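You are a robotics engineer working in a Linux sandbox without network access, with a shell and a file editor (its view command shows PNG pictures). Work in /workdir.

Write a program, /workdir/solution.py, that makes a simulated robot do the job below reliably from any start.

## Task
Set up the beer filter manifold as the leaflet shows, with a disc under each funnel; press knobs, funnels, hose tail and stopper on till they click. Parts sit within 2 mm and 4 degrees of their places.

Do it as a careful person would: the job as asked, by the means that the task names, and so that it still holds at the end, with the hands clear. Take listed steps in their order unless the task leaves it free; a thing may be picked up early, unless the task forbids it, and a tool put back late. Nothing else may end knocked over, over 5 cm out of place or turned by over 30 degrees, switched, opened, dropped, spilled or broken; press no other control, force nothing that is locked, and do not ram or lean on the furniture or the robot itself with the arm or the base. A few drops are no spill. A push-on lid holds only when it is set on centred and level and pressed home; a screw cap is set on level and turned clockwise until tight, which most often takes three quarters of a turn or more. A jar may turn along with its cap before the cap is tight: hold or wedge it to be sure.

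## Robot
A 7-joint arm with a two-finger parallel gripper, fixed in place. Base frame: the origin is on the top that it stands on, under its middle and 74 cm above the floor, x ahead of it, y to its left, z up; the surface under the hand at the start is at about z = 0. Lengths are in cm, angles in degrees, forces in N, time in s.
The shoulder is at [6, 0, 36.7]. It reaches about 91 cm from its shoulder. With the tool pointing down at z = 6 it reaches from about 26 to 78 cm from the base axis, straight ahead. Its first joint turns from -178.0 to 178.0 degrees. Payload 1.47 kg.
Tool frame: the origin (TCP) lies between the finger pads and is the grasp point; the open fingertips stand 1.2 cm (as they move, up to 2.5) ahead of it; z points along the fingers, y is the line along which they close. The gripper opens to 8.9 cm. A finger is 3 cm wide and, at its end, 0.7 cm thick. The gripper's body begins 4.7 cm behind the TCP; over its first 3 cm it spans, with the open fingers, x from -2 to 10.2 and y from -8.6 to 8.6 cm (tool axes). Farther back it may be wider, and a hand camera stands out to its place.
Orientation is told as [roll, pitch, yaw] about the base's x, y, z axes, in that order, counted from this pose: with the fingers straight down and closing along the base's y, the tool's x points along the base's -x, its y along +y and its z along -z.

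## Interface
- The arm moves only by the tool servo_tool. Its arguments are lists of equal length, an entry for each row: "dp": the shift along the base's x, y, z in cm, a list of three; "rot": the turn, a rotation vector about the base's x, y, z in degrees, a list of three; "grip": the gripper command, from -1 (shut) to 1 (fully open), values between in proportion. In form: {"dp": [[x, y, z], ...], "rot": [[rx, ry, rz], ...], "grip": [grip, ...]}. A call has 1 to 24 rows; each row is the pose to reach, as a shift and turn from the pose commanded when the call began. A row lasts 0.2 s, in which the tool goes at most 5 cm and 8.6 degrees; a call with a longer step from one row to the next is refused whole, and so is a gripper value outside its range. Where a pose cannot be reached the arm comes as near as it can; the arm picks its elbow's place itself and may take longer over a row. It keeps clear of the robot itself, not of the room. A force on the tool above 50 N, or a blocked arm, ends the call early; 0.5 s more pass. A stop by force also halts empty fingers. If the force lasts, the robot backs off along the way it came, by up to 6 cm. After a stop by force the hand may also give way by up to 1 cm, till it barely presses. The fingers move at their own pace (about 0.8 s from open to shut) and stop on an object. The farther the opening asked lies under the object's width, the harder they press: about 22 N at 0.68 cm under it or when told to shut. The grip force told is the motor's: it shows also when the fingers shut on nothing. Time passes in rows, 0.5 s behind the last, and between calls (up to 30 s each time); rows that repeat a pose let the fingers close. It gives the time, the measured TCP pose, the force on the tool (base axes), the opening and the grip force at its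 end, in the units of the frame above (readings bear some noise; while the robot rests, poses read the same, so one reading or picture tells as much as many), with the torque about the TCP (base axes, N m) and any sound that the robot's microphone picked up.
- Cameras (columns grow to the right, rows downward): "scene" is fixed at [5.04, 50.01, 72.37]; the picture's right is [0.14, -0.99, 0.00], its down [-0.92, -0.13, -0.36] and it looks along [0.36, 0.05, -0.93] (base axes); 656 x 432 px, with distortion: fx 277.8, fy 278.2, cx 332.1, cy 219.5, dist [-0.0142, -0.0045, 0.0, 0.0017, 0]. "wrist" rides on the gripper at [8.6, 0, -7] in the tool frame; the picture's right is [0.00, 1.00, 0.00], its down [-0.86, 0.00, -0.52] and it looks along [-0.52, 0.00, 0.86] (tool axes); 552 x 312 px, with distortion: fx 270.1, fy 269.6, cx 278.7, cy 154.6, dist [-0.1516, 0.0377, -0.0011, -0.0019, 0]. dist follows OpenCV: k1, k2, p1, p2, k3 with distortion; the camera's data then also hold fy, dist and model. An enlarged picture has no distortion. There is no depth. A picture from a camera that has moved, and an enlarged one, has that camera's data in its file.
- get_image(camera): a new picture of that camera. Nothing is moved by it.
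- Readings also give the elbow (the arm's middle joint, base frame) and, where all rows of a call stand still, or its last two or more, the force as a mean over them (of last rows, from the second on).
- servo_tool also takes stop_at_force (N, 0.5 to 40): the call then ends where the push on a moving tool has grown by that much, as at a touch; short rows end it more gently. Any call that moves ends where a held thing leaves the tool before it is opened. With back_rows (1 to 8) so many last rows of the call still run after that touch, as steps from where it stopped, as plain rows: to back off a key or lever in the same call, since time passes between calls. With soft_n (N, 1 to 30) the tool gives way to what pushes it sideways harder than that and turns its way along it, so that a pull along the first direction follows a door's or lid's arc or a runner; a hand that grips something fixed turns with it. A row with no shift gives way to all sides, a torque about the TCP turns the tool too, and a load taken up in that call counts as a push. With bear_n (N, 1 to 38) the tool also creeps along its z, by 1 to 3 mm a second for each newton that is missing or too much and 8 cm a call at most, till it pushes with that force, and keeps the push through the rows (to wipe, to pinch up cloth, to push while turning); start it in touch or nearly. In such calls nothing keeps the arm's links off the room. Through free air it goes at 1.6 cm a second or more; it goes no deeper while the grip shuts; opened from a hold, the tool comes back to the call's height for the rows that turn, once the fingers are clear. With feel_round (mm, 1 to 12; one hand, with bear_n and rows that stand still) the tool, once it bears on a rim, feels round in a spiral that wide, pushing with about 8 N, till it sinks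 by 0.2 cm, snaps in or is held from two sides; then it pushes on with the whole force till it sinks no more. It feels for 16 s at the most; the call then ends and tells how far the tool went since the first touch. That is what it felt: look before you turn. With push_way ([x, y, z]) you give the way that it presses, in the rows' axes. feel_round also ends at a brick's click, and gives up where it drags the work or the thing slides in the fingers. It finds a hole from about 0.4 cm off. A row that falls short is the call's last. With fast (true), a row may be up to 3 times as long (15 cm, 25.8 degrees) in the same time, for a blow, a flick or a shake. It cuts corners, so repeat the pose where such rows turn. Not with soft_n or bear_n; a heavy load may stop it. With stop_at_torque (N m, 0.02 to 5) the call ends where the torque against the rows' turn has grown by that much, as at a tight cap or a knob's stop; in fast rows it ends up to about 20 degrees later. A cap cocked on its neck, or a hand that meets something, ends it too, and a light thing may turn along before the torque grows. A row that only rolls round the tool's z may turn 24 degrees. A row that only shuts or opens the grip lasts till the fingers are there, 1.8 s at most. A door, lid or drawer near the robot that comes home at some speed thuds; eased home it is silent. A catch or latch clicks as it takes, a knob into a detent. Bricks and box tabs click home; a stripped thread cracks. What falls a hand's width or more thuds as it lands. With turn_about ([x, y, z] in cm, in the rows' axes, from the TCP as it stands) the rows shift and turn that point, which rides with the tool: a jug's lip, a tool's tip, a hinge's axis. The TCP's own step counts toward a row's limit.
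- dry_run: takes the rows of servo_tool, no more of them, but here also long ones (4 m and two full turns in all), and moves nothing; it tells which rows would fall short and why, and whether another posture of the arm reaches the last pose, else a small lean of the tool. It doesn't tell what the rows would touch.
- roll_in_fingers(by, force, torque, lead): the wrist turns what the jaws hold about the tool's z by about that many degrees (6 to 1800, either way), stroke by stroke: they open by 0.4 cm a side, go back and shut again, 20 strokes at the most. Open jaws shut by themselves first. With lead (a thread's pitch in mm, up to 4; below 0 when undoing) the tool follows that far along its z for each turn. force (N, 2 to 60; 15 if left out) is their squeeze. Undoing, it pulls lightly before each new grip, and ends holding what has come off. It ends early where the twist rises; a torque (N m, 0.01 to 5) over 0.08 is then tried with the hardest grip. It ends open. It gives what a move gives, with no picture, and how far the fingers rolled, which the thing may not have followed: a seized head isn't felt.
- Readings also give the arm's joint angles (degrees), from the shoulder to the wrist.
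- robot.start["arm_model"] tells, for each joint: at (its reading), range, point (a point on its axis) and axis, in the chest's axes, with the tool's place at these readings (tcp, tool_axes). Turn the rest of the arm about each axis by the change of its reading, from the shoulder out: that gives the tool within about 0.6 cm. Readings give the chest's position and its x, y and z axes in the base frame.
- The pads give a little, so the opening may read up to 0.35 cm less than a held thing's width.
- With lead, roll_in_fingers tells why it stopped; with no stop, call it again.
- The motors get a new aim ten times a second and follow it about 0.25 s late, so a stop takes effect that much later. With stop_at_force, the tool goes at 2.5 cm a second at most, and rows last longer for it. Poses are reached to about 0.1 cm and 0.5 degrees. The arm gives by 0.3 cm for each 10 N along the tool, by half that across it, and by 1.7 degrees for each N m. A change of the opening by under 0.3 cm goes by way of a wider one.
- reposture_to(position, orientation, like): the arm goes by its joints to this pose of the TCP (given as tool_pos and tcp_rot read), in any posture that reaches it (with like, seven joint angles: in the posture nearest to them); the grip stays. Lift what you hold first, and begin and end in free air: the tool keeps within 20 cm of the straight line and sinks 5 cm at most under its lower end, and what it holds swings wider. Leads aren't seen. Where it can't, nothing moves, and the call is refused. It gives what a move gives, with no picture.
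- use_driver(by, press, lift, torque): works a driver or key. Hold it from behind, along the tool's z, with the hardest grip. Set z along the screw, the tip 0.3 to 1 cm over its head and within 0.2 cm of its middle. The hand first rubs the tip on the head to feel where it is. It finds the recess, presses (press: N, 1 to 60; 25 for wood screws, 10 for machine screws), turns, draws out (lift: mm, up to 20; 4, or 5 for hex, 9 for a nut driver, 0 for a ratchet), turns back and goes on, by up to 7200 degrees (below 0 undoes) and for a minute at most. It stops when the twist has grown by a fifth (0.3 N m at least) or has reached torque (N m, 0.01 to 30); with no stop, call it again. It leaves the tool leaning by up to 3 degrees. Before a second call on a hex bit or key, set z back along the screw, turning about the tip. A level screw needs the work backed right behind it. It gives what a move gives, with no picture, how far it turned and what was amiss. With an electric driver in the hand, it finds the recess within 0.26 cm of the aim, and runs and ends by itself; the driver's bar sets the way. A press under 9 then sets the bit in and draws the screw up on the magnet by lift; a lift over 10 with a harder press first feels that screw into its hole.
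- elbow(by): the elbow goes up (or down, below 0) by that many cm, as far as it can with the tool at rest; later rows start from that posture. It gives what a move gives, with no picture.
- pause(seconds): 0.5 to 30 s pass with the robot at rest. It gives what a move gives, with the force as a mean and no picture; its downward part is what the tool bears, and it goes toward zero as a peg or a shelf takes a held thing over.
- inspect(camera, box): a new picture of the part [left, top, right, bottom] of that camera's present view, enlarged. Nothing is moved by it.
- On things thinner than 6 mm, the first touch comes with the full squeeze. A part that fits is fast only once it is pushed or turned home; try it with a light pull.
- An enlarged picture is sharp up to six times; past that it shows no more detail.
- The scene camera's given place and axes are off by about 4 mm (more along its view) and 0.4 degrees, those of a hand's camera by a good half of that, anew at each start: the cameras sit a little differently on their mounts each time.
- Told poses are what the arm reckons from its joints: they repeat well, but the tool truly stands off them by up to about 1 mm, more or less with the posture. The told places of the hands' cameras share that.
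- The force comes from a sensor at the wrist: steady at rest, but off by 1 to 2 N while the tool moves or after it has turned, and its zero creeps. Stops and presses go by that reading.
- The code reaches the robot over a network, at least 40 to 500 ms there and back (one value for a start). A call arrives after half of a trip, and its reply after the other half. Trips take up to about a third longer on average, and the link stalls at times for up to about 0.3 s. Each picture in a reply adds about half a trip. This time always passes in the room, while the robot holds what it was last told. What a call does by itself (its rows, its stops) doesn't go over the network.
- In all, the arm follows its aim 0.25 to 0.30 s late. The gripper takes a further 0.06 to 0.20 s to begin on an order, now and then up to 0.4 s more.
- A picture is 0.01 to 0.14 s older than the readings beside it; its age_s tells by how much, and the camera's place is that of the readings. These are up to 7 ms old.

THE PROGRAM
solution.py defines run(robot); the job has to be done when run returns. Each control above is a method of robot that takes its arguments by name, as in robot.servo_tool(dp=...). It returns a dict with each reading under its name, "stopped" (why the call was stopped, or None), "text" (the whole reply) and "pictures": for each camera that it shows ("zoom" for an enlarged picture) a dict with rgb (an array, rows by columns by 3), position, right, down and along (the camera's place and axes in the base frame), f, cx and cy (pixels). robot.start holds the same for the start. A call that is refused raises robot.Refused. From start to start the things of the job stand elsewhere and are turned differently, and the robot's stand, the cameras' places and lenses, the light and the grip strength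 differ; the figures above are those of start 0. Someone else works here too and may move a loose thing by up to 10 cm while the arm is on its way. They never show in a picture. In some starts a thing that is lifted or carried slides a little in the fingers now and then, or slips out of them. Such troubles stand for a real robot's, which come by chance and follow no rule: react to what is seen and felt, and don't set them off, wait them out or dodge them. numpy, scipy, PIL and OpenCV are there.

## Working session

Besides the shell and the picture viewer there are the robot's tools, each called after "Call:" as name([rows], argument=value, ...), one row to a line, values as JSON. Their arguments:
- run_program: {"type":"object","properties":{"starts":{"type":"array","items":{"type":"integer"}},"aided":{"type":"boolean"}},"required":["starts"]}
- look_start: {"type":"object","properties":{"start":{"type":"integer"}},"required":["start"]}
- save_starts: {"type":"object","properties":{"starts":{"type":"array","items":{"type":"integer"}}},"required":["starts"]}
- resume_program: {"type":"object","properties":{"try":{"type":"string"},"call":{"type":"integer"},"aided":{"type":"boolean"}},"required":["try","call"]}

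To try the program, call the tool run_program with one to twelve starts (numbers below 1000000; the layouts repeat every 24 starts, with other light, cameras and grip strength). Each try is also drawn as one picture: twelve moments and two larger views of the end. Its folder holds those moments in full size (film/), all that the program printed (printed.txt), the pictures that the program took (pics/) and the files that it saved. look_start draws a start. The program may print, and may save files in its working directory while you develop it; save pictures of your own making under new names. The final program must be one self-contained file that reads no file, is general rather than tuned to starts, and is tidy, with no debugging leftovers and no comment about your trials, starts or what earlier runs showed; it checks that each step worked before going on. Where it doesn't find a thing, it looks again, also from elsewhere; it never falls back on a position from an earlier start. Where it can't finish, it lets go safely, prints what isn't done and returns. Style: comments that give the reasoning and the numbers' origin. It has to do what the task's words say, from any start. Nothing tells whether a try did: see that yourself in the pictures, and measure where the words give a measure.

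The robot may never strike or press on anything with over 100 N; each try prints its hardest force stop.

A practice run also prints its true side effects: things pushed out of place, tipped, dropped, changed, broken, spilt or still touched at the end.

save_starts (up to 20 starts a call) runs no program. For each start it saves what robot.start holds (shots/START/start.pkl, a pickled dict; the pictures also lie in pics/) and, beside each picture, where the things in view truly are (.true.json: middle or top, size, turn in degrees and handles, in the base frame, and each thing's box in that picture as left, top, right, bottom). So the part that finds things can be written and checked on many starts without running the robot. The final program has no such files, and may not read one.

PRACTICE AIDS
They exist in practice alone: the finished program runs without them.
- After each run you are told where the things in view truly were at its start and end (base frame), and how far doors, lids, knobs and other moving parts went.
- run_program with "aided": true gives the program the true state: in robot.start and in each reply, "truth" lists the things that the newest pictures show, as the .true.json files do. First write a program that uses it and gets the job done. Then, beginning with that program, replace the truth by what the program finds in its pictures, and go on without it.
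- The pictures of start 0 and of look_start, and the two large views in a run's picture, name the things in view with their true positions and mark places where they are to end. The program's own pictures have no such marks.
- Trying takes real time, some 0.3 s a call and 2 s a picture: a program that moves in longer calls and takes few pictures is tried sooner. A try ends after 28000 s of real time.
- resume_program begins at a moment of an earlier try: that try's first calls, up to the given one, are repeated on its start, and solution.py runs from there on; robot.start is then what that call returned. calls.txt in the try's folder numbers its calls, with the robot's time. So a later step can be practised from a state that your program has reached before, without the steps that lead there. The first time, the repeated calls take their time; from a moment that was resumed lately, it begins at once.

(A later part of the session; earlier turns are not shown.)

```bash
cd /workdir && cat src/h_job.py
```

```text
PUSH = 9.0  # N: most clicks take less, and the pads begin to slip at 13
PRESS = 15.0  # N: for a stiff click, once the part is in its seat
DRAG = 35.0  # N: the manifold slides at 13 to 17, so twice that means that it has met something
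STIFFNESS = 22.0  # N for each cm that the tool is sent on after it has touched
PATIENCE = 24  # steps in a row that may bring no part onto the manifold


class Job:
    """Takes the parts to the manifold one by one, in the leaflet's order, and checks each."""

    def __init__(self, robot):
        self.arm = Arm(robot)
        self.planner = Planner(self.arm)
        self.bench = Bench(self.arm, self.planner)
        # What needs a fresh look after a setback: spots on the table, stations, or everything.
        self.stale, self.unsure, self.lost, self.searches = [], [], True, 0

    def next_kind(self):
        return next((kind for kind in KINDS if any(station.wants() is kind for station in self.bench.stations)), None)

    def work(self):
        self.arm.line(Pose([*self.arm.tool.place[:2], 42], self.arm.tool.axes), 4)
        most, idle = 0, 0
        while self.next_kind():
            if idle == PATIENCE:
                raise Setback(f"a {self.next_kind().name} could not be put on")
            try:
                self.step(self.next_kind())
            except Setback as setback:
                print(f"Looking again, as {setback}.")
                if isinstance(setback, Dropped):
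                    self.stale.append(self.arm.tool.place)
                    self.arm.shift(5 * UP, 1.0)
            done = sum(station.filled for station in self.bench.stations)
            most, idle, self.searches = (done, 0, 0) if done > most else (most, idle + 1, self.searches)

    def step(self, kind):
        """Clear up what the last step left in doubt, or else move the next part."""
        if self.arm.load:
            self.set_down(self.arm.load.kind.resting(self.bench.clear_ground(self.arm.tool.place), 0))
        elif self.lost:
            self.bench.survey()
            self.stale, self.lost = [], False
        elif self.unsure:
            self.examine(self.unsure.pop())
        else:
            self.move(self.find(kind))
            back = self.bench.home.place - self.bench.manifold.place
            if np.linalg.norm(back) > 3 and self.bench.can_shift(back):
                self.shove(back)
        if self.next_kind() is None:
            self.review()

    def move(self, thing):
        trip = self.plan(thing)
        # The seat is measured with the hand still empty, unless the part itself is in the way.
        is_sighted = trip.station and apart(thing.middle, trip.goal.place) > 4
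        if is_sighted:
            self.sight(trip)
        self.approach(trip)
        self.take(trip)
        if trip.station:
            self.put_on(trip, is_sighted)
        else:
            self.set_down(trip.goal)

    def find(self, kind):
        """The next part of the kind. Toppled ones go first, as they need most room on the manifold."""
        bench = self.bench
        while self.stale:
            bench.look_round(self.stale.pop())
        things = [thing for thing in bench.loose if thing.kind is kind]
        if not things:
            # In turn: on the whole table, under things, and on the manifold itself.
            self.searches += 1
            if self.searches % 3 == 1:
                self.lost = True
            elif self.searches % 3 == 2:
                bench.look_under()
            else:
                self.unsure = [station for station in bench.stations if station.wants() is kind]
            raise Setback(f"no {kind.name} showed")
        return max(things, key=lambda thing: (thing.score > SURE, thing.tilt > 4, -apart(thing.middle, bench.manifold.place)))

    def plan(self, thing):
        """A trip to a seat or else, if the part is hemmed in or the wrong way up, to clear ground."""
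        bench, kind = self.bench, thing.kind
        stations = sorted((station for station in bench.stations if station.wants() is kind),
                          key=lambda station: apart(station.seat(bench.manifold).place, thing.middle) > 3)
        # The fingertips that hold a disc land on the head's rim, and it sinks the rest of the way between them.
        shorts, slides = [1.7] if kind is DISC else [0, kind.entry / 2], (0, 3.5, -3.5) if kind.lowest(thing.pose) < 0.4 else [0]
        for slide, short, station in itertools.product(slides, shorts, stations):
            goal = station.seat(bench.manifold).shifted(short * UP)
            trip = self.planner.trip(thing, goal, station.blocks(bench.manifold), bench.blocks(thing, station), slide)
            if trip:
                trip.station = station
                return trip
        trip = self.hop(thing, slides, bench.blocks(thing))
        if trip:
            return trip
        if self.make_room(thing, slides):
            raise Setback(f"the manifold had to be drawn away from the {kind.name}")
        self.doubt(thing)
        raise Setback(f"there is no way to grasp the {kind.name}")

    def doubt(self, thing):
        """Have the part looked for afresh, with less trust in the way it was last seen."""
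        self.bench.loose.remove(thing)
        self.bench.doubted.append(thing)
        self.stale.append(thing.middle)

    def hop(self, thing, slides, blocks):
        """A trip to clear ground that leaves the part as near upright as may be, or None."""
        spot = self.bench.clear_ground(thing.middle, thing)
        for slide, tilt, swerve in itertools.product(slides, thing.kind.tilts, (0, 70, -70)):
            goal = thing.kind.resting(spot, tilt, bearing(SHOULDER - spot) + swerve)
            is_worth = tilt < thing.tilt + 15 and (tilt % 180 or not swerve) and not thing.is_like(Thing(thing.kind, goal, 1.0), 5)
            trip = is_worth and self.planner.trip(thing, goal, [], blocks, slide)
            if trip:
                return trip
        return None

    def make_room(self, thing, slides):
        """Draw the manifold as little as lets the hand get at the part. False if that is no help."""
        bench, others = self.bench, self.bench.surroundings(thing)
        trip = self.hop(thing, slides, others)
        for far, way in itertools.product((4, 8, 12, 16) if trip else [], range(0, 360, 45)):
            shift = far * bench.manifold.axes @ level(way)
            # A part of the shift has to be enough, as the pipe may slip between the pads.
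            blocks = others + bench.manifold_blocks(bench.manifold.shifted(0.8 * shift))
            stances = (self.planner.stance(thing.pose, trip.grasp, blocks, True, slide) for slide in slides)
            if bench.can_shift(shift) and any(stances) and self.shove(shift):
                return True
        return False

    def shove(self, shift):
        """Take the manifold by the pipe, beside the middle socket, and draw it over the table. False if it can't be held."""
        arm, bench = self.arm, self.bench
        balls, along = working_hand(2 * PIPE), bearing(bench.manifold.axes[:, 0])
        # The fingertips reach 1.2 cm below the pipe's axis.
        tools = [touching(bench.manifold.apply([x, 0, 2.5]), 0, 2 * PIPE) for x in (-4.75, 4.75)]
        tools = [hand(tool.place, along + back, lean) for tool, back, lean in itertools.product(tools, (0, 180), (0, 15, -15))]
        tools = [tool for tool, gap in zip(tools, room(tools, balls, bench.manifold_blocks(bench.manifold)[1:])) if gap > 0]
        ways = [[tool.shifted(shift * share) for share in (1, 0.5, 0)] + [backed(tool, 10)] for tool in tools]
        stance = self.planner.best(ways, balls, bench.surroundings(), 0.2)
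        if stance is None:
            return False
        arm.open_to(2 * PIPE + ROOM)
        bench.go(stance.arrival, stance.joints)
        if arm.line(stance.tool.shifted(-shift), 0.4, stop_at_force=TOUCH):
            arm.open_to(0)
            start = arm.tool.place
            arm.shift(shift, 0.3, stop_at_force=DRAG)
            arm.line(Pose(arm.tool.place, arm.aim.axes))  # the arm lags under the load, and would spring on when it lets go
            bench.manifold = bench.manifold.shifted((arm.tool.place - start) * [1, 1, 0])
        else:
            self.planner.failed.append(stance.arrival)
        self.let_go(2 * PIPE)
        bench.views_of(bench.manifold.place + 6 * UP, 14, 28, [along + 90])
        bench.realign(np.zeros(3))
        return True

    def approach(self, trip):
        """Bring the open fingers round the part, looking at it twice on the way."""
        self.arm.open_to(trip.grasp.width + ROOM)
        self.bench.go(trip.pick.arrival, trip.pick.joints)
        try:
            for distance in (4.0, 0.0):
                self.close_in(trip, distance)
        except Setback:
            self.planner.failed.append(trip.pick.tool)
            self.arm.shift(trip.pick.slide, 1.0)
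            self.arm.line(trip.pick.arrival, 1.0)
            raise
        self.arm.trim(trip.pick.tool)

    def close_in(self, trip, distance):
        """Correct the trip by a close look, and go on till the hand is that far from the grasp."""
        arm, bench, thing = self.arm, self.bench, trip.thing
        seen = bench.close_look(thing)
        if seen is None:
            self.doubt(thing)
            raise Setback(f"the {thing.kind.name} is not where it was")
        bench.loose[bench.loose.index(thing)] = seen
        if not seen.is_like(thing, 0.8):
            raise Setback(f"the {thing.kind.name} lies otherwise than it seemed")
        tool = trip.pick.tool.turned(swing(thing.pose.axis, seen.pose.axis), thing.middle).shifted(seen.middle - thing.middle)
        trip.thing, trip.pick.tool = seen, tool
        corners = [arm.aim, backed(tool.shifted(trip.pick.slide), distance)] + [tool] * (distance == 0)
        if not arm.can_reach(tool) or not arm.rows(through(corners, 0.4), stop_at_force=TOUCH):
            self.stale.append(thing.middle)
            raise Setback(f"the hand did not get to the {thing.kind.name}")

    def take(self, trip):
        self.arm.open_to(0)
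        if abs(self.arm.gap - trip.grasp.width) > 0.4:
            self.planner.failed.append(trip.pick.tool)
            self.doubt(trip.thing)
            self.let_go(max(self.arm.gap, trip.grasp.width), trip.pick.slide)
            raise Setback(f"the fingers did not close on the {trip.thing.kind.name}")
        self.bench.loose.remove(trip.thing)
        self.arm.load = trip.grasp
        # Straight up, as it may stand in a rack.
        out = self.arm.aim.shifted(trip.pick.slide)
        self.arm.rows(through([self.arm.aim, out, out.shifted(6 * UP)], 0.5))

    def let_go(self, width, slide=0.0):
        self.arm.load = None
        self.arm.open_to(width + ROOM)
        out = self.arm.aim.shifted(slide)
        self.arm.rows(through([self.arm.aim, out, backed(out, 7)], 1.0))

    def measure_load(self):
        """Learn from a picture how the part sits in the fingers."""
        arm, kind, pose = self.arm, self.arm.load.kind, self.arm.held()
        view = arm.close_view(kind.middle(pose), kind.shape.bound + 0.8).reduced(pose.place, 40)
        axes, sight = arm.tool.axes, view.camera.axes
        # Between flat pads it can only slide along them and turn about the line on which they close.
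        # The pads hide how wide a disc is, and so how far off; it is taken to slide along the fingers.
        spreads, plane, depths = ((FIXED, 0.1, 0.5), axes.T[1:], [0]) if kind is DISC else ((0.5, 0.1, 0.5), sight.T[:2], [0, 0.7])

        def fitted(guess):
            return fit([view], [(kind.shape, Pose())], guess, spreads, (1, 10, 1), 0.3, kind.shape.middle, axes=axes)

        fits = [fitted(pose)]
        if fits[0][1] < SURE + 0.15:
            coarse = view.reduced(pose.place, 14)
            guesses = [scan(coarse, kind, pose.turned(tilt * axes[:, 1], kind.middle(pose)).shifted(far * sight[:, 2]), 1.5, plane=plane)
                       for tilt in range(-24, 25, 8) for far in depths]
            fits += [fitted(guess.pose) for guess in sorted(guesses, key=lambda guess: -guess.score)[:4]]
        best, score = max(fits, key=lambda pair: pair[1])
        if score > LIKELY:
            arm.load.tool = best.inverse() @ arm.tool

    def tool_for(self, goal):
        """The tool's pose, turned as little as may be, that puts the held part at the goal."""
        part = self.arm.held()
        return self.arm.tool.turned(swing(part.axis, goal.axis), part.place).shifted(goal.place - part.place)

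    def set_down(self, goal):
        """Lower the held part onto the table till it touches."""
        arm, bench, grasp = self.arm, self.bench, self.arm.load
        self.measure_load()
        stances = (self.planner.stance(goal.shifted(up * UP), grasp, bench.blocks()) for up in (0, 0.5, 1.5))
        stance = next(filter(None, stances), None)
        if stance is None:
            raise Setback(f"there is no way to set the {grasp.kind.name} down")
        bench.go(stance.arrival, stance.joints)
        if arm.line(stance.tool.shifted(1.5 * UP), 0.4, stop_at_force=TOUCH):
            arm.shift(-3.5 * UP, 0.15, stop_at_force=TOUCH)
        bench.loose.append(Thing(grasp.kind, arm.held().shifted(-UP * grasp.kind.lowest(arm.held())), 1.0))
        self.let_go(grasp.width)

    def put_on(self, trip, is_sighted):
        arm, bench, station, kind = self.arm, self.bench, trip.station, trip.thing.kind
        self.unsure.append(station)
        for attempt in range(3):
            if attempt or not is_sighted:
                self.sight(trip)
            seat = station.seat(bench.manifold)
            bench.go(trip.place.arrival.shifted((seat.place - trip.goal.place) * [1, 1, 0]), trip.place.joints)
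            if is_sighted and not attempt and not bench.is_unmoved(station):
                continue
            self.measure_load()
            if self.insert(seat):
                self.let_go(trip.grasp.width)
                if kind is DISC:
                    self.square_up(station)
                view = arm.close_view(kind.middle(seat), kind.shape.bound + 0.8)
                if not self.accept(station, bench.on_station(station, station.filled, [view])[1]):
                    raise Setback(f"the {kind.name} is not home")
                return
            arm.shift(UP * (seat.place[2] + kind.entry + HOVER - arm.held().place[2]), 0.5)
        self.planner.failed.append(trip.place.tool)
        raise Setback(f"the {kind.name} did not go into its seat")

    def sight(self, trip):
        """Measure where the seat is, with the hand turned as it will be there, so that the arm's errors cancel."""
        bench, tool = self.bench, trip.place.tool
        heading, lean = bearing(outward(tool)), max(np.degrees(np.arctan2(tool.axis @ outward(tool), -tool.axis[2])), -15)
        rim = trip.station.seat(bench.manifold).place + trip.thing.kind.entry * UP
        distance = np.linalg.norm(self.arm.camera(tool).place - trip.goal.place) + HOVER
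        for swerve in (0, 90):
            view = bench.views_of(rim, 3.2, distance, [heading + swerve], lean)[0]
            bench.realign(trip.station.spot)
            if bench.locate(trip.station, view) and bench.is_ready(trip.station, view):
                return
        self.lost, self.unsure = True, [*self.unsure, trip.station]
        raise Setback(f"the {trip.station.name} is not as it was left")

    def insert(self, seat):
        """Lower the held part into its seat and push it home. False if it stays on the rim."""
        arm, kind = self.arm, self.arm.load.kind
        # What meets the seat first is the part's foot or, round a disc, the fingertips.
        lead = max(arm.held().place[2] - arm.lowest(), 0) if kind is DISC else 0
        gate = self.tool_for(seat.shifted(UP * (kind.entry + lead + 0.35)))
        if not arm.can_reach(self.tool_for(seat)) or not arm.line(gate, 0.4, stop_at_force=TOUCH):
            return False
        arm.trim(gate)
        arm.sounds.clear()

        def push(force):
            arm.shift(UP * (seat.place[2] - force / STIFFNESS - 0.15 - arm.held().place[2]), 0.15, stop_at_force=force)
            if kind is DISC:
                return arm.held().place[2] < seat.place[2] + 0.22 or arm.lowest() < seat.place[2] + kind.entry + 0.15
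            return arm.has_clicked() or arm.held().place[2] < seat.place[2] + max(kind.entry - 0.45, 0.25)

        force = TOUCH if kind is DISC else PUSH
        if not push(force):
            # The chamfers catch only about 0.12 cm, which is no more than the arm's own error at times.
            arm.feel_round(min(force, 7.0))
            if not push(force):
                return False
        if kind.clicks and not arm.has_clicked():
            push(PRESS)
        return True

    def accept(self, station, is_seated):
        """Count the station's next part as on if it is seated and, where it must, has clicked."""
        is_home = is_seated and (self.arm.has_clicked() or not station.wants().clicks)
        if is_home:
            station.filled += 1
            self.unsure = [other for other in self.unsure if other is not station]
            self.arm.sounds.clear()
        return is_home

    def examine(self, station):
        """Find out what a setback has left on the station, and put it right."""
        bench, kind, layer = self.bench, station.wants(), station.filled
        seen, is_seated = bench.inspect(station, layer)
        seat = station.seat(bench.manifold)
        bench.loose = [thing for thing in bench.loose if not thing.is_like(seen, 1.5)]
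        if seen.score < LIKELY:
            self.stale.append(seat.place)
            if layer and not bench.inspect(station, layer - 1)[1]:
                station.filled -= 1
                self.unsure.append(station)
            return
        if self.accept(station, is_seated):
            return
        if kind is DISC:  # too little of it stands over the rim for the pads to take it again
            self.unsure.append(station)
            self.square_up(station)
            return
        if apart(seen.pose.place, seat.place) < 0.4:
            self.unsure.append(station)
            self.press(station)
            seen, is_seated = bench.inspect(self.unsure.pop(), layer)
        if not self.accept(station, is_seated):
            bench.loose.append(seen)
            self.move(seen)

    def square_up(self, station):
        """Nudge a disc into its recess from four sides, as it may have come to rest with one edge on the rim."""
        arm, point = self.arm, station.seat(self.bench.manifold).place + UP * (DISC.entry + 0.17)
        wide, snug = 7.6, 4.4
        balls, blocks, leans = np.vstack([hand_balls(wide), hand_balls(snug)]), self.bench.blocks(station), LEANS[:7]

        def astride(heading):
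            tools = [touching(point, lean, snug).turned(UP * (heading + back), point) for back in (0, 180) for lean in leans]
            return self.planner.best([[tool, tool.shifted(3 * UP)] for tool in tools], balls, blocks, 0.0, -np.abs(leans * 2) / 10)

        pairs = [list(filter(None, map(astride, (heading, heading + 90)))) for heading in range(0, 90, 10)]
        for stance in max(pairs, key=lambda pair: (len(pair), sum(stance.worth for stance in pair))):
            arm.open_to(wide)
            self.bench.go(stance.arrival, stance.joints)
            for gap in (6.0, snug):
                # The fingertips swing forward as they close.
                if not arm.line(stance.tool.shifted(stance.tool.axis * (fingertip(snug) - fingertip(gap))), 0.4, stop_at_force=TOUCH):
                    break
                arm.open_to(gap)
            else:
                # Each pad in turn goes as far as would put the disc against the recess's other wall.
                for side in (1, -1):
                    arm.trim(stance.tool.shifted(side * (snug / 2 - 1.92) * stance.tool.axes[:, 1]))
            self.let_go(arm.gap)

    def press(self, station):
        """Press on the part's top with the fingertips; on a funnel, with one on either side of its rim."""
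        arm, kind = self.arm, station.wants()
        gap, force = 4.6 if kind is FUNNEL else 0.4, PRESS if kind.clicks else TOUCH
        stances = (self.planner.stance(station.seat(self.bench.manifold), Grasp(kind, touching(UP * kind.shape.height, lean, gap), gap),
                                       self.bench.blocks(station)) for lean in LEANS[:7])
        stance = next(filter(None, stances), None)
        if stance:
            arm.open_to(gap)
            self.bench.go(stance.arrival, stance.joints)
            arm.line(stance.tool.shifted(-0.3 * UP), 0.1, stop_at_force=TOUCH)
            arm.shift(-UP * (force / STIFFNESS + 0.4), 0.06, stop_at_force=force)
            arm.shift(5 * UP, 1.0)

    def review(self):
        """Look once more at the lids, the only parts that are still loose."""
        for station in [station for station in self.bench.stations if station.takes[-1][0] is LID]:
            if not self.bench.inspect(station, station.filled - 1)[1]:
                station.filled -= 1
                self.unsure.append(station)

    def finish(self):
        """Put down whatever is held, and leave the hand open and well above the work."""
        with contextlib.suppress(Setback):
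            if self.arm.load:
                self.step(self.arm.load.kind)
        with contextlib.suppress(Setback):
            self.arm.shift(8 * UP, 1.0, stop_at_force=TOUCH)
            if not self.arm.load:
                self.arm.open_to(WIDEST)


def run(robot):
    job = Job(robot)
    try:
        job.work()
    except Setback as setback:
        print(f"Stopped, as {setback}.")
    job.finish()
    for station in job.bench.stations:
        for kind, _ in station.takes[station.filled:]:
            print(f"Not done: the {kind.name} on the {station.name}.")
```

```bash
cd /workdir && cat src/g_bench.py
```

```text
UNEXPLORED = box(Pose(), (-200, -200, 0), (200, 200, 31), 0)  # nothing on the table is taller than the leaflet


def ground_room(spots, blocks):
    """How far each spot on the table, and the air above it, is from the blocks."""
    return room([Pose(spot) for spot in spots], np.array([[0, 0, z, 0] for z in (1, 4, 8, 16)], float), blocks)


class Bench:
    """What is known of the table and the things on it, and the looks that keep it up to date."""

    def __init__(self, arm, planner):
        self.arm, self.planner, self.stations, self.manifold = arm, planner, manifold_stations(), None
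        self.fixtures, self.racks, self.loose, self.doubted = [UNEXPLORED], [], [], []
        self.table, self.home, self.sweeps = None, None, 0  # home is where the manifold was first measured

    def surroundings(self, *but):
        loose = [block for thing in self.loose if thing not in but for block in thing.blocks()]
        return ROBOT_STAND + POST + self.fixtures + self.racks + loose

    def manifold_blocks(self, pose, *but):
        return manifold_frame_blocks(pose) + [block for station in self.stations if station not in but for block in station.blocks(pose)]

    def blocks(self, *but):
        return self.surroundings(*but) + (self.manifold_blocks(self.manifold, *but) if self.manifold else [])

    def can_shift(self, shift):
        """Can the manifold be drawn that way without meeting anything or leaving the table?"""
        points = np.array(list(itertools.product(np.arange(-18.6, 19), np.arange(-6, 6.1), np.arange(0.4, 19, 1.5))))
        points = points[np.min([block.distance(points) for block in self.manifold_blocks(Pose())], axis=0) < 0]
        balls = placed(np.c_[points, np.full(len(points), 0.7)], [self.manifold.shifted(shift * t) for t in np.linspace(0, 1, 12)])
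        gaps = clearances(balls, self.surroundings())
        return (gaps.min(0) > np.minimum(gaps[0] - 0.1, 0.3)).all() and self.table.distance(balls[-1, :, :3]).max() < -3

    def pieces(self):
        return [piece for station in self.stations for piece in station.pieces(Pose())]

    def missing(self, kind):
        """How many parts of the kind are neither on the manifold nor known to be on the table."""
        wanted = sum(taken is kind for station in self.stations for taken, _ in station.takes[station.filled:])
        return wanted - sum(thing.kind is kind for thing in self.loose)

    def go(self, pose, joints):
        if not (self.arm.load and self.planner.carry(self.lane(self.arm.aim.place, pose.place), pose, joints, self.blocks())):
            self.planner.travel(pose, joints, self.blocks())

    def lane(self, start, end):
        """Points on the table from start to end, where a part that slipped out would be easiest to get back."""
        spots = np.array([(x, y, 0.0) for x, y in grid(range(-9, 73, 3), range(-66, 67, 3)) if 24 < apart((x, y), SHOULDER) < 68])
        spots = np.vstack([start * [1, 1, 0], end * [1, 1, 0], spots])
        stand, manifold, anything = (ground_room(spots, blocks) for blocks in (ROBOT_STAND, manifold_frame_blocks(self.manifold), self.blocks()))
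        # What rolls off the table or under the robot's plate is lost, and what rolls under the pipe nearly so.
        lost = np.maximum(np.minimum(-self.table.distance(spots), stand), 0)
        risk = 1 + 40 * np.exp(-lost / 5) + 12 * np.exp(-manifold / 4) + 4 * np.exp(-anything / 3)
        lengths = cdist(spots, spots) + 1e-3
        # Longer steps are a last resort, for ends beyond the grid.
        costs = lengths * (risk + risk[:, None]) * np.where(lengths < 7, 1, lengths)
        before, chosen = dijkstra(costs, indices=1, return_predecessors=True)[1], [0]
        while chosen[-1] != 1:
            chosen.append(before[chosen[-1]])
        return spots[chosen]

    def views_of(self, point, span, distance, headings, lean=15):
        """Pictures of the point and that much (cm) round it, from as near those headings as may be."""
        views = []
        for heading in headings:
            stance = self.planner.viewpoint(point, distance, heading, self.blocks(), lean)
            if stance is None:
                raise Setback("there is nowhere to look from")
            self.go(stance.arrival, stance.joints)
            views.append(self.arm.close_view(point, span))
        return views

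    def sweep(self):
        """Pictures of all the table within reach, from an arc round the robot that differs from the last one."""
        radius, offset = ((40, 0), (44, 9), (38, -5))[self.sweeps % 3]
        views, size = [], np.tile(self.arm.lens["rgb"].shape[1::-1], 2)
        self.sweeps += 1
        for i, heading in enumerate(offset + np.arange(-108, 109, 18) * (1 if self.arm.joints[0] < 0 else -1)):
            tool = hand(SHOULDER + radius * level(heading) + 45 * UP, heading + 90, 18)
            self.go(tool, self.arm.kinematics.solve([tool])[0][0])
            self.fixtures, self.racks, self.loose = [UNEXPLORED], [], []
            # The picture's wide side lies along the reach. Its inner half needs only every other stop.
            views += [self.arm.enlarged(size * [left, 0.045, left + 0.507, 0.552]) for left in (0.428, 0.138)[:2 - i % 2]]
        return views

    def survey(self):
        """Find everything afresh."""
        chart = Chart(self.sweep())
        balance(self.arm.rig, chart.views)
        table = find_table(chart)
        leaflet, manifold = find_leaflet(chart, table), find_manifold(chart, self.pieces())
        if self.home is None:
            self.arm.rig.error = Pose()
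            manifold = calibrate(self.arm.rig, chart.views, self.pieces(), manifold)
        manifold, score = fit(chart.views, self.pieces(), manifold, (0.5, 0.5, FIXED), (FIXED, FIXED, 1), 0.4)
        if leaflet is None or score < LIKELY:
            raise Setback("the leaflet or the manifold did not show")
        self.manifold, self.table, self.fixtures = manifold, table, leaflet_blocks(leaflet)
        self.racks = find_racks(chart, self.blocks())
        self.add_parts(chart)
        if self.home is None:
            # Close views from all sides tell the camera's mounting, which the fine work rests on.
            middle, outward = manifold.place + 8 * UP, bearing(manifold.place - SHOULDER)
            views = self.views_of(middle, 7, 16, outward + np.array([0, 90, -90, 180]), lean=0)
            views += self.views_of(middle, 9, 18, outward + np.array([90, -90]), lean=30)
            self.manifold = self.home = calibrate(self.arm.rig, views + chart.views, self.pieces(), manifold)

    def add_parts(self, chart, near=None):
        # Those that are easiest to tell come first, and rule out their places for the others.
        for kind in (FUNNEL, LID, DISC, KNOB, TAIL, HEAD, STOPPER):
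            if self.missing(kind) > 0:
                for thing in find_parts(chart, kind, self.missing(kind), self.table, self.blocks(), self.racks, near, self.doubted):
                    self.loose.append(grounded(thing, thing.middle + 40 * UP, 0.6))
                    self.fixtures += self.loose[-1].stand()

    def look_round(self, point):
        """Bring the loose parts near the point up to date."""
        spot = np.array([point[0], point[1], 2.0])
        views = self.views_of(spot, 15, 38, bearing(spot - SHOULDER) + np.array([70, 0, -70]))
        for thing in [thing for thing in self.loose if apart(thing.middle, spot) < 12]:
            seen = refine(views, thing, self.blocks(thing), 0.5)
            if seen.score < SURE or not seen.is_like(thing, 0.7):
                self.loose.remove(thing)
        self.add_parts(Chart(views), spot)

    def look_under(self):
        """Look aslant under the pipe and under the robot's plate, where a small part may have rolled."""
        side = bearing(self.manifold.axes[:, 1])
        looks = [(self.manifold.apply([x, 0, 1]), side + back) for back in (0, 180) for x in (-13, -4.7, 4.7, 13)]
        looks += [(np.array([x, y, 1.0]), heading) for x, y, heading in ((13, -6, 0), (13, 6, 0), (12, 18, 30), (3, 20, 90), (-8, 20, 80))]
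        views = []
        for point, heading in looks:
            with contextlib.suppress(Setback):
                views += self.views_of(point, 8, 26, [heading], lean=-25)
        self.add_parts(Chart(views))

    def close_look(self, thing):
        """The part as it shows from here, or None if it isn't where it was."""
        view, blocks = self.arm.close_view(thing.middle, thing.kind.shape.bound + 1.2), self.blocks(thing)
        screens = screens_near(blocks, thing.middle)
        if not thing.shows_in(view, screens):
            return thing
        # From afar, the two ends of a knob or a stopper look alike. A disc's ends are alike.
        poses = [thing.pose] + [thing.pose.turned(180 * thing.pose.axes[:, 0], thing.middle)] * (thing.kind is not DISC)
        guesses = [thing] + [scan(view.reduced(thing.middle, 12), thing.kind, pose, 1.5, screens) for pose in poses]
        seen = max((refine([view], guess, blocks) for guess in guesses), key=lambda other: other.score + 0.05 * other.is_like(thing, 9, 90))
        return grounded(seen, view.camera.place, 0.35) if seen.score > LIKELY else None

    def realign(self, spot):
        """Correct the manifold's place and turn by a wide view round that spot of it, as work may have shifted it."""
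        about, held = spot + 6 * UP, self.arm.load_pieces()
        views = [self.arm.close_view(self.manifold.apply(about), 14)]
        guess = slid(views, self.pieces(), self.manifold, about, held)[0]
        pose, score = fit(views, self.pieces(), guess, (0.5, 0.5, FIXED), (FIXED, FIXED, 1), 0.4, about, held)
        if score > max(LIKELY, 0.1 + match(views, [(shape, self.manifold @ own) for shape, own in self.pieces()], held)):
            self.manifold = pose

    def locate(self, station, view):
        """Correct the manifold's place by what the view shows of the station; False if it isn't there."""
        held, about = self.arm.load_pieces(), station.seat(Pose()).place
        pose, score = max((fit([view], station.pieces(Pose()), self.manifold, (0.5, 0.5, FIXED), [FIXED] * 3, reach, about, held)
                           for reach in (0.3, 0.9)), key=lambda pair: pair[1])
        if score > LIKELY:
            self.manifold = pose
        return score > LIKELY

    def is_unmoved(self, station):
        """Does the manifold round the station still show where it was measured?"""
        view = self.arm.close_view(station.seat(self.manifold).place, 12)
        pieces = [piece for other in self.stations if apart(other.spot, station.spot) < 12 for piece in other.pieces(self.manifold)]
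        return match([view], pieces, self.arm.load_pieces()) > 0.25

    def on_station(self, station, layer, views):
        """The station's part of that layer as the views show it, in its seat or on its rim, and whether it is seated."""
        kind, seat = station.takes[layer][0], station.seat(self.manifold, layer)
        screens, middle = station.pieces(self.manifold)[:layer + 1] + self.arm.load_pieces(), kind.middle(seat)
        # It may be in, on top of the rim, or caught on one side. The seat's own rings would mislead a fit from one start.
        caught = [seat.shifted(UP * kind.entry / 2).turned(6 * level(a), middle) for a in range(0, 360, 60)]
        coarse = views[0].reduced(middle, 20)
        guesses = sorted((scan(coarse, kind, pose, 1.5, screens) for pose in [seat, seat.shifted(UP * kind.entry), *caught]),
                         key=lambda guess: -guess.score)
        fits = [fit(views, [(kind.shape, Pose())], pose, [0.5] * 3, [turns] * 3, 0.25, kind.shape.middle, screens)
                for pose, turns in [(seat, 1), (seat, 5)] + [(guess.pose, 5) for guess in guesses[:4]]]
        things = [Thing(kind, pose, score * max(colour_match(view, kind, pose) for view in views)) for pose, score in fits]

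        def is_seated(thing):
            # Caught on one side, a part tilts by 5 degrees or more. Its size tells its height only roughly,
            # so its place is read off at the seat's height.
            spot = views[0].at_height(views[0].pixels(thing.middle), middle[2])
            return thing.score > LIKELY and thing.tilt < 2.5 and abs(thing.middle[2] - middle[2]) < kind.entry / 2 and apart(spot, middle) < 0.35

        best = max(things, key=lambda thing: thing.score + 0.06 * is_seated(thing))
        return best, is_seated(best)

    def is_ready(self, station, view):
        """Does the view show a socket's next seat free, and the part that it is on in its place?"""
        layer = station.filled
        return station.fitting is not SOCKET or (self.on_station(station, layer, [view])[0].score < SURE
                                                 and (layer == 0 or self.on_station(station, layer - 1, [view])[1]))

    def inspect(self, station, layer):
        """Go and look at the station's part of that layer from two sides, aslant, so that a tilt shows."""
        kind, seat = station.takes[layer][0], station.seat(self.manifold, layer)
        headings = bearing(self.arm.tool.axes[:, 1]) + np.array([90, 180])
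        views = self.views_of(kind.middle(seat), kind.shape.bound + 1.5, 19 + kind.shape.height / 2, headings, lean=-10)
        self.realign(station.spot)
        return self.on_station(station, layer, views[::-1])

    def clear_ground(self, near, *but):
        """The spot within easy reach, and well in from the table's edge, that has most room round it."""
        spots = np.array([SHOULDER + r * level(a) for r in range(38, 58, 4) for a in range(-100, 101, 4)])
        spots = spots[self.table.distance(spots) < -13]
        return spots[np.argmax(np.minimum(ground_room(spots, self.blocks(*but)), 13) - 0.06 * np.linalg.norm(spots - near, axis=1))]
```

```bash
cd /workdir && cat src/d_see.py
```

```text
# A part in plain view scores from 0.55 to 0.95. One that is half hidden scores less, and so does a look-alike,
# though a toppled part with its shadow may pass for an upright one up to 0.7.
CERTAIN, SURE, LIKELY = 0.72, 0.55, 0.38
FIXED = 1e-4  # the spread of a shift or turn that a fit is to leave alone


class Thing:
    """A loose part as last seen, and how well the pictures bore it out (0 to 1)."""

    def __init__(self, kind, pose, score):
        self.kind, self.pose, self.score = kind, pose, score
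        self.middle, self.tilt = kind.middle(pose), angle(pose.axis, UP)

    def is_like(self, other, within, degrees=20):
        return np.linalg.norm(self.middle - other.middle) < within and angle(self.pose.axis, other.pose.axis) < degrees

    def shows_in(self, view, screens):
        return view.sees((self.middle + 0.4 * UP)[None], screens)[0]

    def blocks(self, margin=0.3):
        return drums(self.pose, self.kind.bulk, margin)

    def stand(self):
        """The pedestal that a raised disc must be on."""
        return drums(self.pose, [(1.6, -self.pose.place[2], 0)], 0.1) if self.kind is DISC and self.pose.place[2] > 1 else []


def fit(views, pieces, pose, shifts, turns, reach, about=(0, 0, 0), screens=(), axes=np.eye(3)):
    """Move a rigid group of pieces from the pose till its outline lies on the views' edges.

    Shifts (cm) and turns (degrees) are how far it may be off along and round the axes;
    reach (cm) is how far edges are looked for. Returns the pose and the outline's agreement.
    """
    so_far, scale = np.zeros(6), max(view.scale(pose.apply(about)) for view in views)
    for pixels in (np.clip(reach * scale, 4, 40), np.clip(reach * scale / 3, 4, 12), 4):
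        centre, group = pose.apply(about), [(shape, pose @ own) for shape, own in pieces]
        outlines = [Outline(view, group, screens) for view in views]
        searches = [EdgeSearch(outline, np.round(pixels)) for outline in outlines if len(outline.points)]
        if not searches:
            return pose, 0.0
        rates = np.vstack([search.motion(centre, axes) for search in searches])
        change = settle(searches, rates, [*shifts, *turns], np.geomspace(pixels / 2, 1, 4), so_far)
        pose, so_far = pose.turned(axes @ change[3:], centre).shifted(axes @ change[:3]), so_far + change
    return pose, match(views, [(shape, pose @ own) for shape, own in pieces], screens)


def match(views, pieces, screens=()):
    """How well the views' edges follow the pieces' outline: near 1 for a perfect match, near 0 by chance."""
    outlines = [Outline(view, pieces, screens) for view in views]
    return sum(outline.support() for outline in outlines) / max(sum(outline.weights.sum() for outline in outlines), 10)


def colour_match(view, kind, pose):
    """1 if the part's colour fills its outline and ends there, down to 0 if it does neither."""
    view, circle = view.reduced(pose.place, 10), np.array([level(a) for a in range(0, 360, 15)])
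    rings = np.array([view.pixels(pose.apply(r * circle + z * UP)) for r, z in kind.shape.section]).round().astype(np.int32)
    inside = np.zeros(view.valid.shape, np.uint8)
    for pair in zip(rings, rings[1:]):
        cv2.fillConvexPoly(inside, cv2.convexHull(np.vstack(pair)), 1)
    outside = cv2.distanceTransform(1 - inside, cv2.DIST_L2, 3) / view.scale(pose.place)
    within = beyond = view.tint(kind.colour)
    if kind is DISC:
        # In the hand's shadow, a disc may be no lighter than what is round it. The sheen on its rest is like it, but darker.
        grey = view.rgb[..., 1]
        within, beyond = view.tint("shaded ivory"), beyond * (grey > 0.75 * cv2.mean(grey, inside)[0])
    areas = (within, inside > 0), (beyond, (outside > 0.3) & (outside < 0.9))
    share, spill = (tint[mask].sum() / max((view.valid[mask] > 0).sum(), 1) for tint, mask in areas)
    # Shadows and highlights, and the funnel's bore and collar, take up to two thirds of the outline.
    return min(1.0, share / 0.33) * (1.0 if kind.colour in ("steel", "black") else max(1 - 2 * spill, 0))


def scan(view, kind, pose, reach, screens=(), plane=np.eye(3)[:2]):
    """Slide the part in a plane, within reach of the pose, to where its outline agrees best."""
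    outline = Outline(view, [(kind.shape, pose)], screens, spacing=3.0)
    if len(outline.points) < 20:
        return Thing(kind, pose, 0.0)
    total, middle = np.cumsum(outline.weights), kind.middle(pose)
    keep = np.searchsorted(total, np.linspace(0, total[-1], 70, endpoint=False))
    steps = np.arange(-reach, reach + 0.01, min(0.22, 2.2 / view.scale(middle)))
    shifts = np.dstack(np.meshgrid(steps, steps)).reshape(-1, 2) @ plane
    moves = (view.pixels(middle + shifts) - view.pixels(middle)).astype(np.float32)
    field = sample(view.field, outline.pixels[keep].astype(np.float32) + moves[:, None])
    scores = field.reshape(len(shifts), -1) @ outline.doubled[keep].ravel() / len(keep)
    return Thing(kind, pose.shifted(shifts[scores.argmax()]), scores.max())


def guesses_near(view, kind, spot, toppled, screens=()):
    """How the part might rest within 2.8 cm of the spot: upright, or else in any other way."""
    view = view.reduced(spot, 10)
    if toppled:
        return [scan(view, kind, kind.resting(spot, tilt, heading), 2.8, screens)
                for tilt in kind.tilts[1:] for heading in range(0, 360, 360 if tilt == 180 else 15)]
    # One picture can't tell a part on the table from one that stands a little higher on the same line of sight.
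    guess = scan(view, kind, kind.resting(spot, 0).shifted(UP * kind.rises[0]), 2.8, screens)
    sight = guess.middle - view.camera.place
    return [Thing(kind, guess.pose.shifted(sight * (rise - kind.rises[0]) / sight[2]), guess.score) for rise in kind.rises]


def refine(views, guess, blocks, reach=0.4):
    """The guess, fitted to those of the views that show it among the blocks, and scored by outline and colour."""
    kind, screens = guess.kind, screens_near(blocks, guess.middle)
    views = [view for view in views if guess.shows_in(view, screens)]
    if not views:
        return Thing(kind, guess.pose, 0.0)
    lean = 1.0 if guess.tilt < 4 or guess.tilt > 176 else 12.0
    pose, score = fit(views, [(kind.shape, Pose())], guess.pose, [0.7] * 3, [lean] * 3, reach, kind.shape.middle, screens)
    return Thing(kind, pose, score * np.mean([colour_match(view, kind, pose) for view in views]))


def grounded(thing, eye, within):
    """The part set straight and moved along the line of sight to a height at which it can rest, if one is that near."""
    kind, pose, sight = thing.kind, thing.pose, thing.middle - eye
    if thing.tilt < 3.5:
        pose = Pose(thing.middle - kind.shape.middle)
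    drop = min((rise - kind.lowest(pose) for rise in (kind.rises if thing.tilt < 3.5 else [0])), key=abs)
    return Thing(kind, pose.shifted(sight * drop / min(sight[2], -1)) if abs(drop) < within else pose, thing.score)


def best_of(views, guesses, tries, blocks):
    """The most promising guesses that differ from each other, refined."""
    chosen = []
    for guess in sorted(guesses, key=lambda g: -g.score):
        rivals = [other for other in chosen if guess.is_like(other, 2, 181)]
        if len(rivals) < 5 and not any(guess.is_like(other, 0.6, 10) for other in rivals):
            chosen.append(guess)
        if len(chosen) == tries:
            break
    things = sorted((refine(views, guess, blocks) for guess in chosen), key=lambda thing: -thing.score)
    # The guesses for a lying part are 15 degrees apart, which is more than one fit makes up for.
    for thing, swerve in itertools.product([thing for thing in things if 20 < thing.tilt < 160][:3], (-7, 7)):
        view = max(views, key=lambda view: view.margin(thing.middle)).reduced(thing.middle, 10)
        pose = thing.pose.turned(swerve * UP, thing.middle)
        things.append(refine(views, scan(view, thing.kind, pose, 0.8, screens_near(blocks, thing.middle)), blocks))
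    return things


def balance(rig, views):
    """Take the camera's colour cast from the ring round the robot, which is mostly bare grey table."""
    ring = np.array([SHOULDER + r * level(a) for r in range(22, 50, 2) for a in range(-90, 91, 2)])
    colours = np.vstack([sample(view.rgb, view.pixels(ring[view.shows(ring)])) for view in views])
    rig.cast = np.median(colours / colours.mean(1, keepdims=True), 0).astype(np.float32)


def calibrate(rig, views, pieces, pose):
    """Fit the camera's mounting and the manifold together, to views of it from several sides."""
    so_far = np.zeros(9)
    for reach in (16, 12, 8, 5, 4):
        outlines = [Outline(view, [(shape, pose @ own) for shape, own in pieces]) for view in views]
        searches = [(outline.view.camera, EdgeSearch(outline, reach)) for outline in outlines if len(outline.points)]
        rates = np.vstack([np.c_[-search.motion(camera.place, camera.axes), search.motion(pose.place)[:, [0, 1, 5]]]
                           for camera, search in searches])
        change = settle([search for _, search in searches], rates, [0.3] * 6 + [1, 1, 2], np.geomspace(reach / 2, 1, 4), so_far)
        rig.error, so_far = rig.error @ Pose(change[:3], turn(change[3:6])), so_far + change
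        pose = pose.turned(UP * change[8], pose.place).shifted([*change[6:8], 0])
    return pose


class Chart:
    """Pictures laid out as a map of the table, for things at a given height."""

    CELL = 0.4
    GRID = np.dstack(np.meshgrid(np.arange(-24, 90, CELL), np.arange(-90, 90, CELL), [0.0], indexing="ij"))

    def __init__(self, views):
        self.views = views

    def layer(self, image_of, z):
        total, count = np.zeros((2, *self.GRID.shape[:2]), np.float32)
        for view in self.views:
            pixels = view.pixels(self.GRID + UP * z)
            shown = sample(view.valid, pixels) > 200
            total += sample(image_of(view), pixels) * shown
            count += shown
        return total / np.maximum(count, 0.5)

    def colour(self, name, z, blur=0.4):
        return cv2.GaussianBlur(self.layer(lambda view: view.tint(name), z), (0, 0), blur / self.CELL)

    def lightness(self, z):
        """As a logarithm, so that a step in it is the same in light and shade; about 0 on the table."""
        grey = np.log(self.layer(lambda view: view.rgb[..., 1], z) + 1)
        return np.clip(grey - np.median(grey[grey > 0]), -0.7, 0.7) * (grey > 0)

    def best_pose(self, marks, headings):
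        """The level pose that best lays marks (a layer, points, a weight) on their layers, and its score."""
        rows, columns = self.GRID.shape[:2]
        marks = [(np.pad(layer * weight / len(points), 200), points) for layer, points, weight in marks]
        best = (-9.0, None)
        for heading in headings:
            axes, total = turn([0, 0, heading]), np.zeros((rows, columns), np.float32)
            for layer, points in marks:
                for i, j in np.round(np.array(points) @ axes[:2, :2].T / self.CELL).astype(int) + 200:
                    total += layer[i:i + rows, j:j + columns]
            if total.max() > best[0]:
                best = total.max(), Pose(self.GRID.reshape(-1, 3)[total.argmax()], axes)
        return best[1], best[0]

    def covered(self, blocks, z, room=0.0):
        mask = np.zeros(self.GRID.shape[:2], bool)
        for block in blocks:
            span = np.linalg.norm(block.half) + block.margin + room
            part = tuple(slice(*np.maximum((block.pose.place[i] + [-span, span] - self.GRID[0, 0, i]) / self.CELL, 0).astype(int))
                         for i in (0, 1))
            mask[part] |= block.distance(self.GRID[part] + UP * z) < room
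        return mask


def grid(xs, ys):
    return list(itertools.product(xs, ys))


def find_table(chart):
    """A box round the table's top, which measures 85 by 130 cm and lies square to the robot, from its long edges."""
    grey, x, y = chart.lightness(0), 42.5, 65
    ends, sides = (cv2.dilate(np.minimum(np.abs(cv2.blur(np.gradient(grey, axis=axis), size)), 0.1), np.ones((3, 3), np.uint8))
                   for axis, size in ((0, (15, 1)), (1, (1, 15))))
    marks = [(ends, grid([-x, x], np.linspace(-y, y, 30)), 1.0), (sides, grid(np.linspace(-x, x, 20), [-y, y]), 1.0)]
    return box(chart.best_pose(marks, [0])[0], (-x, -y, -30), (x, y, 30), 0)


def find_leaflet(chart, table):
    """The leaflet's frame: on the table at the middle of its lower edge, with x toward its back.

    It faces the robot from the table's far half, and its border is some 1.7 times as light as what is round it.
    """
    far_half, along = chart.covered([table], 0) & (chart.GRID[..., 0] > table.pose.place[0]), range(-20, 21, 4)
    marks = [(chart.lightness(0.5) - 2 * ~far_half, grid([0.3], along), 2.0), (chart.lightness(0), grid([-0.8], along), -2.0)]
    for up in (4, 10, 16):
        layer, x = chart.lightness(up * np.sin(LEAFLET_SLOPE)), up * np.cos(LEAFLET_SLOPE)
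        marks += [(layer, grid([x], [-20.2, 20.2]), 1.0), (layer, grid([x], [-22, 22]), -1.0)]
    pose, score = chart.best_pose(marks, np.arange(-30, 30, 1.5))
    return pose if score > 2 else None


def slid(views, pieces, guess, about=(0, 0, 0), screens=()):
    """The level pose within 1.8 cm and 9 degrees of the guess at which the pieces' outline agrees best, and how well."""
    centre, steps = guess.apply(about), np.arange(-1.8, 1.81, 0.2)
    outlines = [Outline(view.reduced(centre, 10), [(shape, guess @ own) for shape, own in pieces], screens) for view in views]
    shifts, results = np.array([(x, y, 0) for x, y in grid(steps, steps)]), []
    for degrees in np.arange(-9, 9.1, 0.75):
        pose, total = guess.turned(degrees * UP, centre), np.zeros(len(shifts))
        for outline in outlines:
            pixels = outline.view.pixels(pose.apply(guess.local(outline.points)) + shifts[:, None])
            total += (sample(outline.view.field, pixels) * outline.doubled).sum(2) @ outline.weights
        results.append((pose.shifted(shifts[total.argmax()]), total.max()))
    return max(results, key=lambda pair: pair[1])


def find_manifold(chart, pieces):
    """Guesses come from its two blue end plates and its red port; the outlines of its fittings settle which one holds."""
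    blue = chart.colour("blue", 4.5)
    marks = [(blue, grid([-18.1, 18.1], range(-4, 5, 2)), 1.0), (blue, grid([-20.5, 20.5], [-3, 0, 3]), -0.5),
             (chart.colour("red", 6.2, 0.6), [(15.5, 0)], 0.7)]
    guesses = sorted((chart.best_pose(marks, sector) for sector in np.arange(0, 360, 2.0).reshape(12, -1)), key=lambda pair: -pair[1])
    return max((slid(chart.views, pieces, pose) for pose, _ in guesses[:4]), key=lambda pair: pair[1])[0]


def find_racks(chart, known):
    """Blocks for the two white racks, as far as they show."""
    blocks = []
    for half, top in RACKS:
        layer, along = chart.colour("pale", top) * ~chart.covered(known + blocks, top - 1), np.linspace(0.6 - half, half - 0.6, 8)
        marks = [(layer, grid(along, [-1.4, 1.4]), 1.0), (layer, grid(along[::2], [-2.6, 2.6]), -0.5),
                 (layer, grid([-half - 0.7, half + 0.7], [-1, 1]), -0.3)]
        pose, score = chart.best_pose(marks, np.arange(0, 180, 2.0))
        if score > 0.35:
            blocks += [box(pose, (-half, -1.95, 0), (half, 1.95, top), 0.25), box(pose, (-half, -3.2, 0), (half, 3.2, 0.5), 0.1)]
    return blocks


def curved_edges(view):
    """The density of edges, less those that run in one direction, over about a head's width."""
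    blur, strength = 1.5 * view.f / view.camera.place[2], np.linalg.norm(view.field, axis=2)
    clear = strength > 0.6
    return cv2.GaussianBlur(strength * clear, (0, 0), blur) - np.linalg.norm(cv2.GaussianBlur(view.field * clear[..., None], (0, 0), blur), axis=2)


def find_parts(chart, kind, count, table, known, racks, near=None, doubted=()):
    """Up to that many parts of the kind that are clear of the known blocks, anywhere on the table or near a point.

    Racks are those of the blocks that a part may stand in. Doubted things are those that a closer look did not bear out; their like ranks lower.
    """
    z = kind.shape.middle[2] + np.mean(kind.rises) / 2
    # Steel is as grey as the table, so only its curved edges give it away.
    signs = 4 * chart.layer(curved_edges, z + 1) if kind is HEAD else chart.colour(kind.colour, z)
    signs *= chart.covered([table], 0, -1) & ~chart.covered(set(known) - set(racks), min(z, 1.5), 0.8 if kind is HEAD else 0)
    if near is not None:
        signs *= np.linalg.norm(chart.GRID[..., :2] - near[:2], axis=2) < 16
    found, things = [], []
    # The last rounds are for a part that most of the views don't show.
    for least, toppled in itertools.product((0.4, 0.17), (False, True)):
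        guesses, taken = [], known + [block for thing in found if thing.score > CERTAIN for block in thing.blocks(0) + thing.stand()]
        points = chart.GRID[(signs > least) & ~chart.covered(taken[len(known):], z, 2)]
        squares = np.round(points / 4) * 4
        for spot in np.unique(squares, axis=0):
            here, screens = (squares == spot).all(1), screens_near(taken, spot)
            shown = {view: view.sees(points[here] + UP * z, screens).mean() for view in chart.views if view.margin(spot) > 0}
            for view in sorted(filter(shown.get, shown), key=lambda view: -view.margin(spot) - 400 * shown[view])[:2 - toppled]:
                guesses += guesses_near(view, kind, spot, toppled, screens)
        guesses = [guess for guess in guesses if guess.score > 0.2 and is_free(guess, taken)]
        for thing in best_of(chart.views, guesses, (10 + 4 * count) * (1 + 2 * toppled), taken):
            # The table's own edge, and the floor beyond it, lend their lines to anything near them.
            doubts = sum(thing.is_like(other, 1.2) for other in doubted) + (table.distance(thing.middle) > -7)
            things.append(Thing(kind, thing.pose, thing.score * 0.75 ** doubts))
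        found = []
        for thing in sorted(things, key=lambda thing: -thing.score):
            if thing.score > LIKELY and len(found) < count and is_free(thing, known + [b for f in found for b in f.blocks(0) + f.stand()]):
                found.append(thing)
        if len(found) == count and found[-1].score > SURE and (toppled or near is None):
            break
    return found


def is_free(thing, blocks):
    """Does the part rest on or near the table, without its body cutting deeply into any of the blocks?"""
    # A stem may stand in a rack's hole, but not in another part.
    body, whole = (clearances(placed(thing.kind.balls(least), [thing.pose]), blocks)[0] for least in (1.0, 0.0))
    gaps = np.where([block.is_round for block in blocks], whole, body) + [block.margin for block in blocks]
    core = np.array([thing.pose.apply(UP * thing.kind.grips[0][2]), thing.middle + min(0.4, thing.kind.shape.height / 4) * UP])
    return -1 < thing.kind.lowest(thing.pose) and (gaps > -0.6).all() and all(block.distance(core).min() > -block.margin for block in blocks)
```

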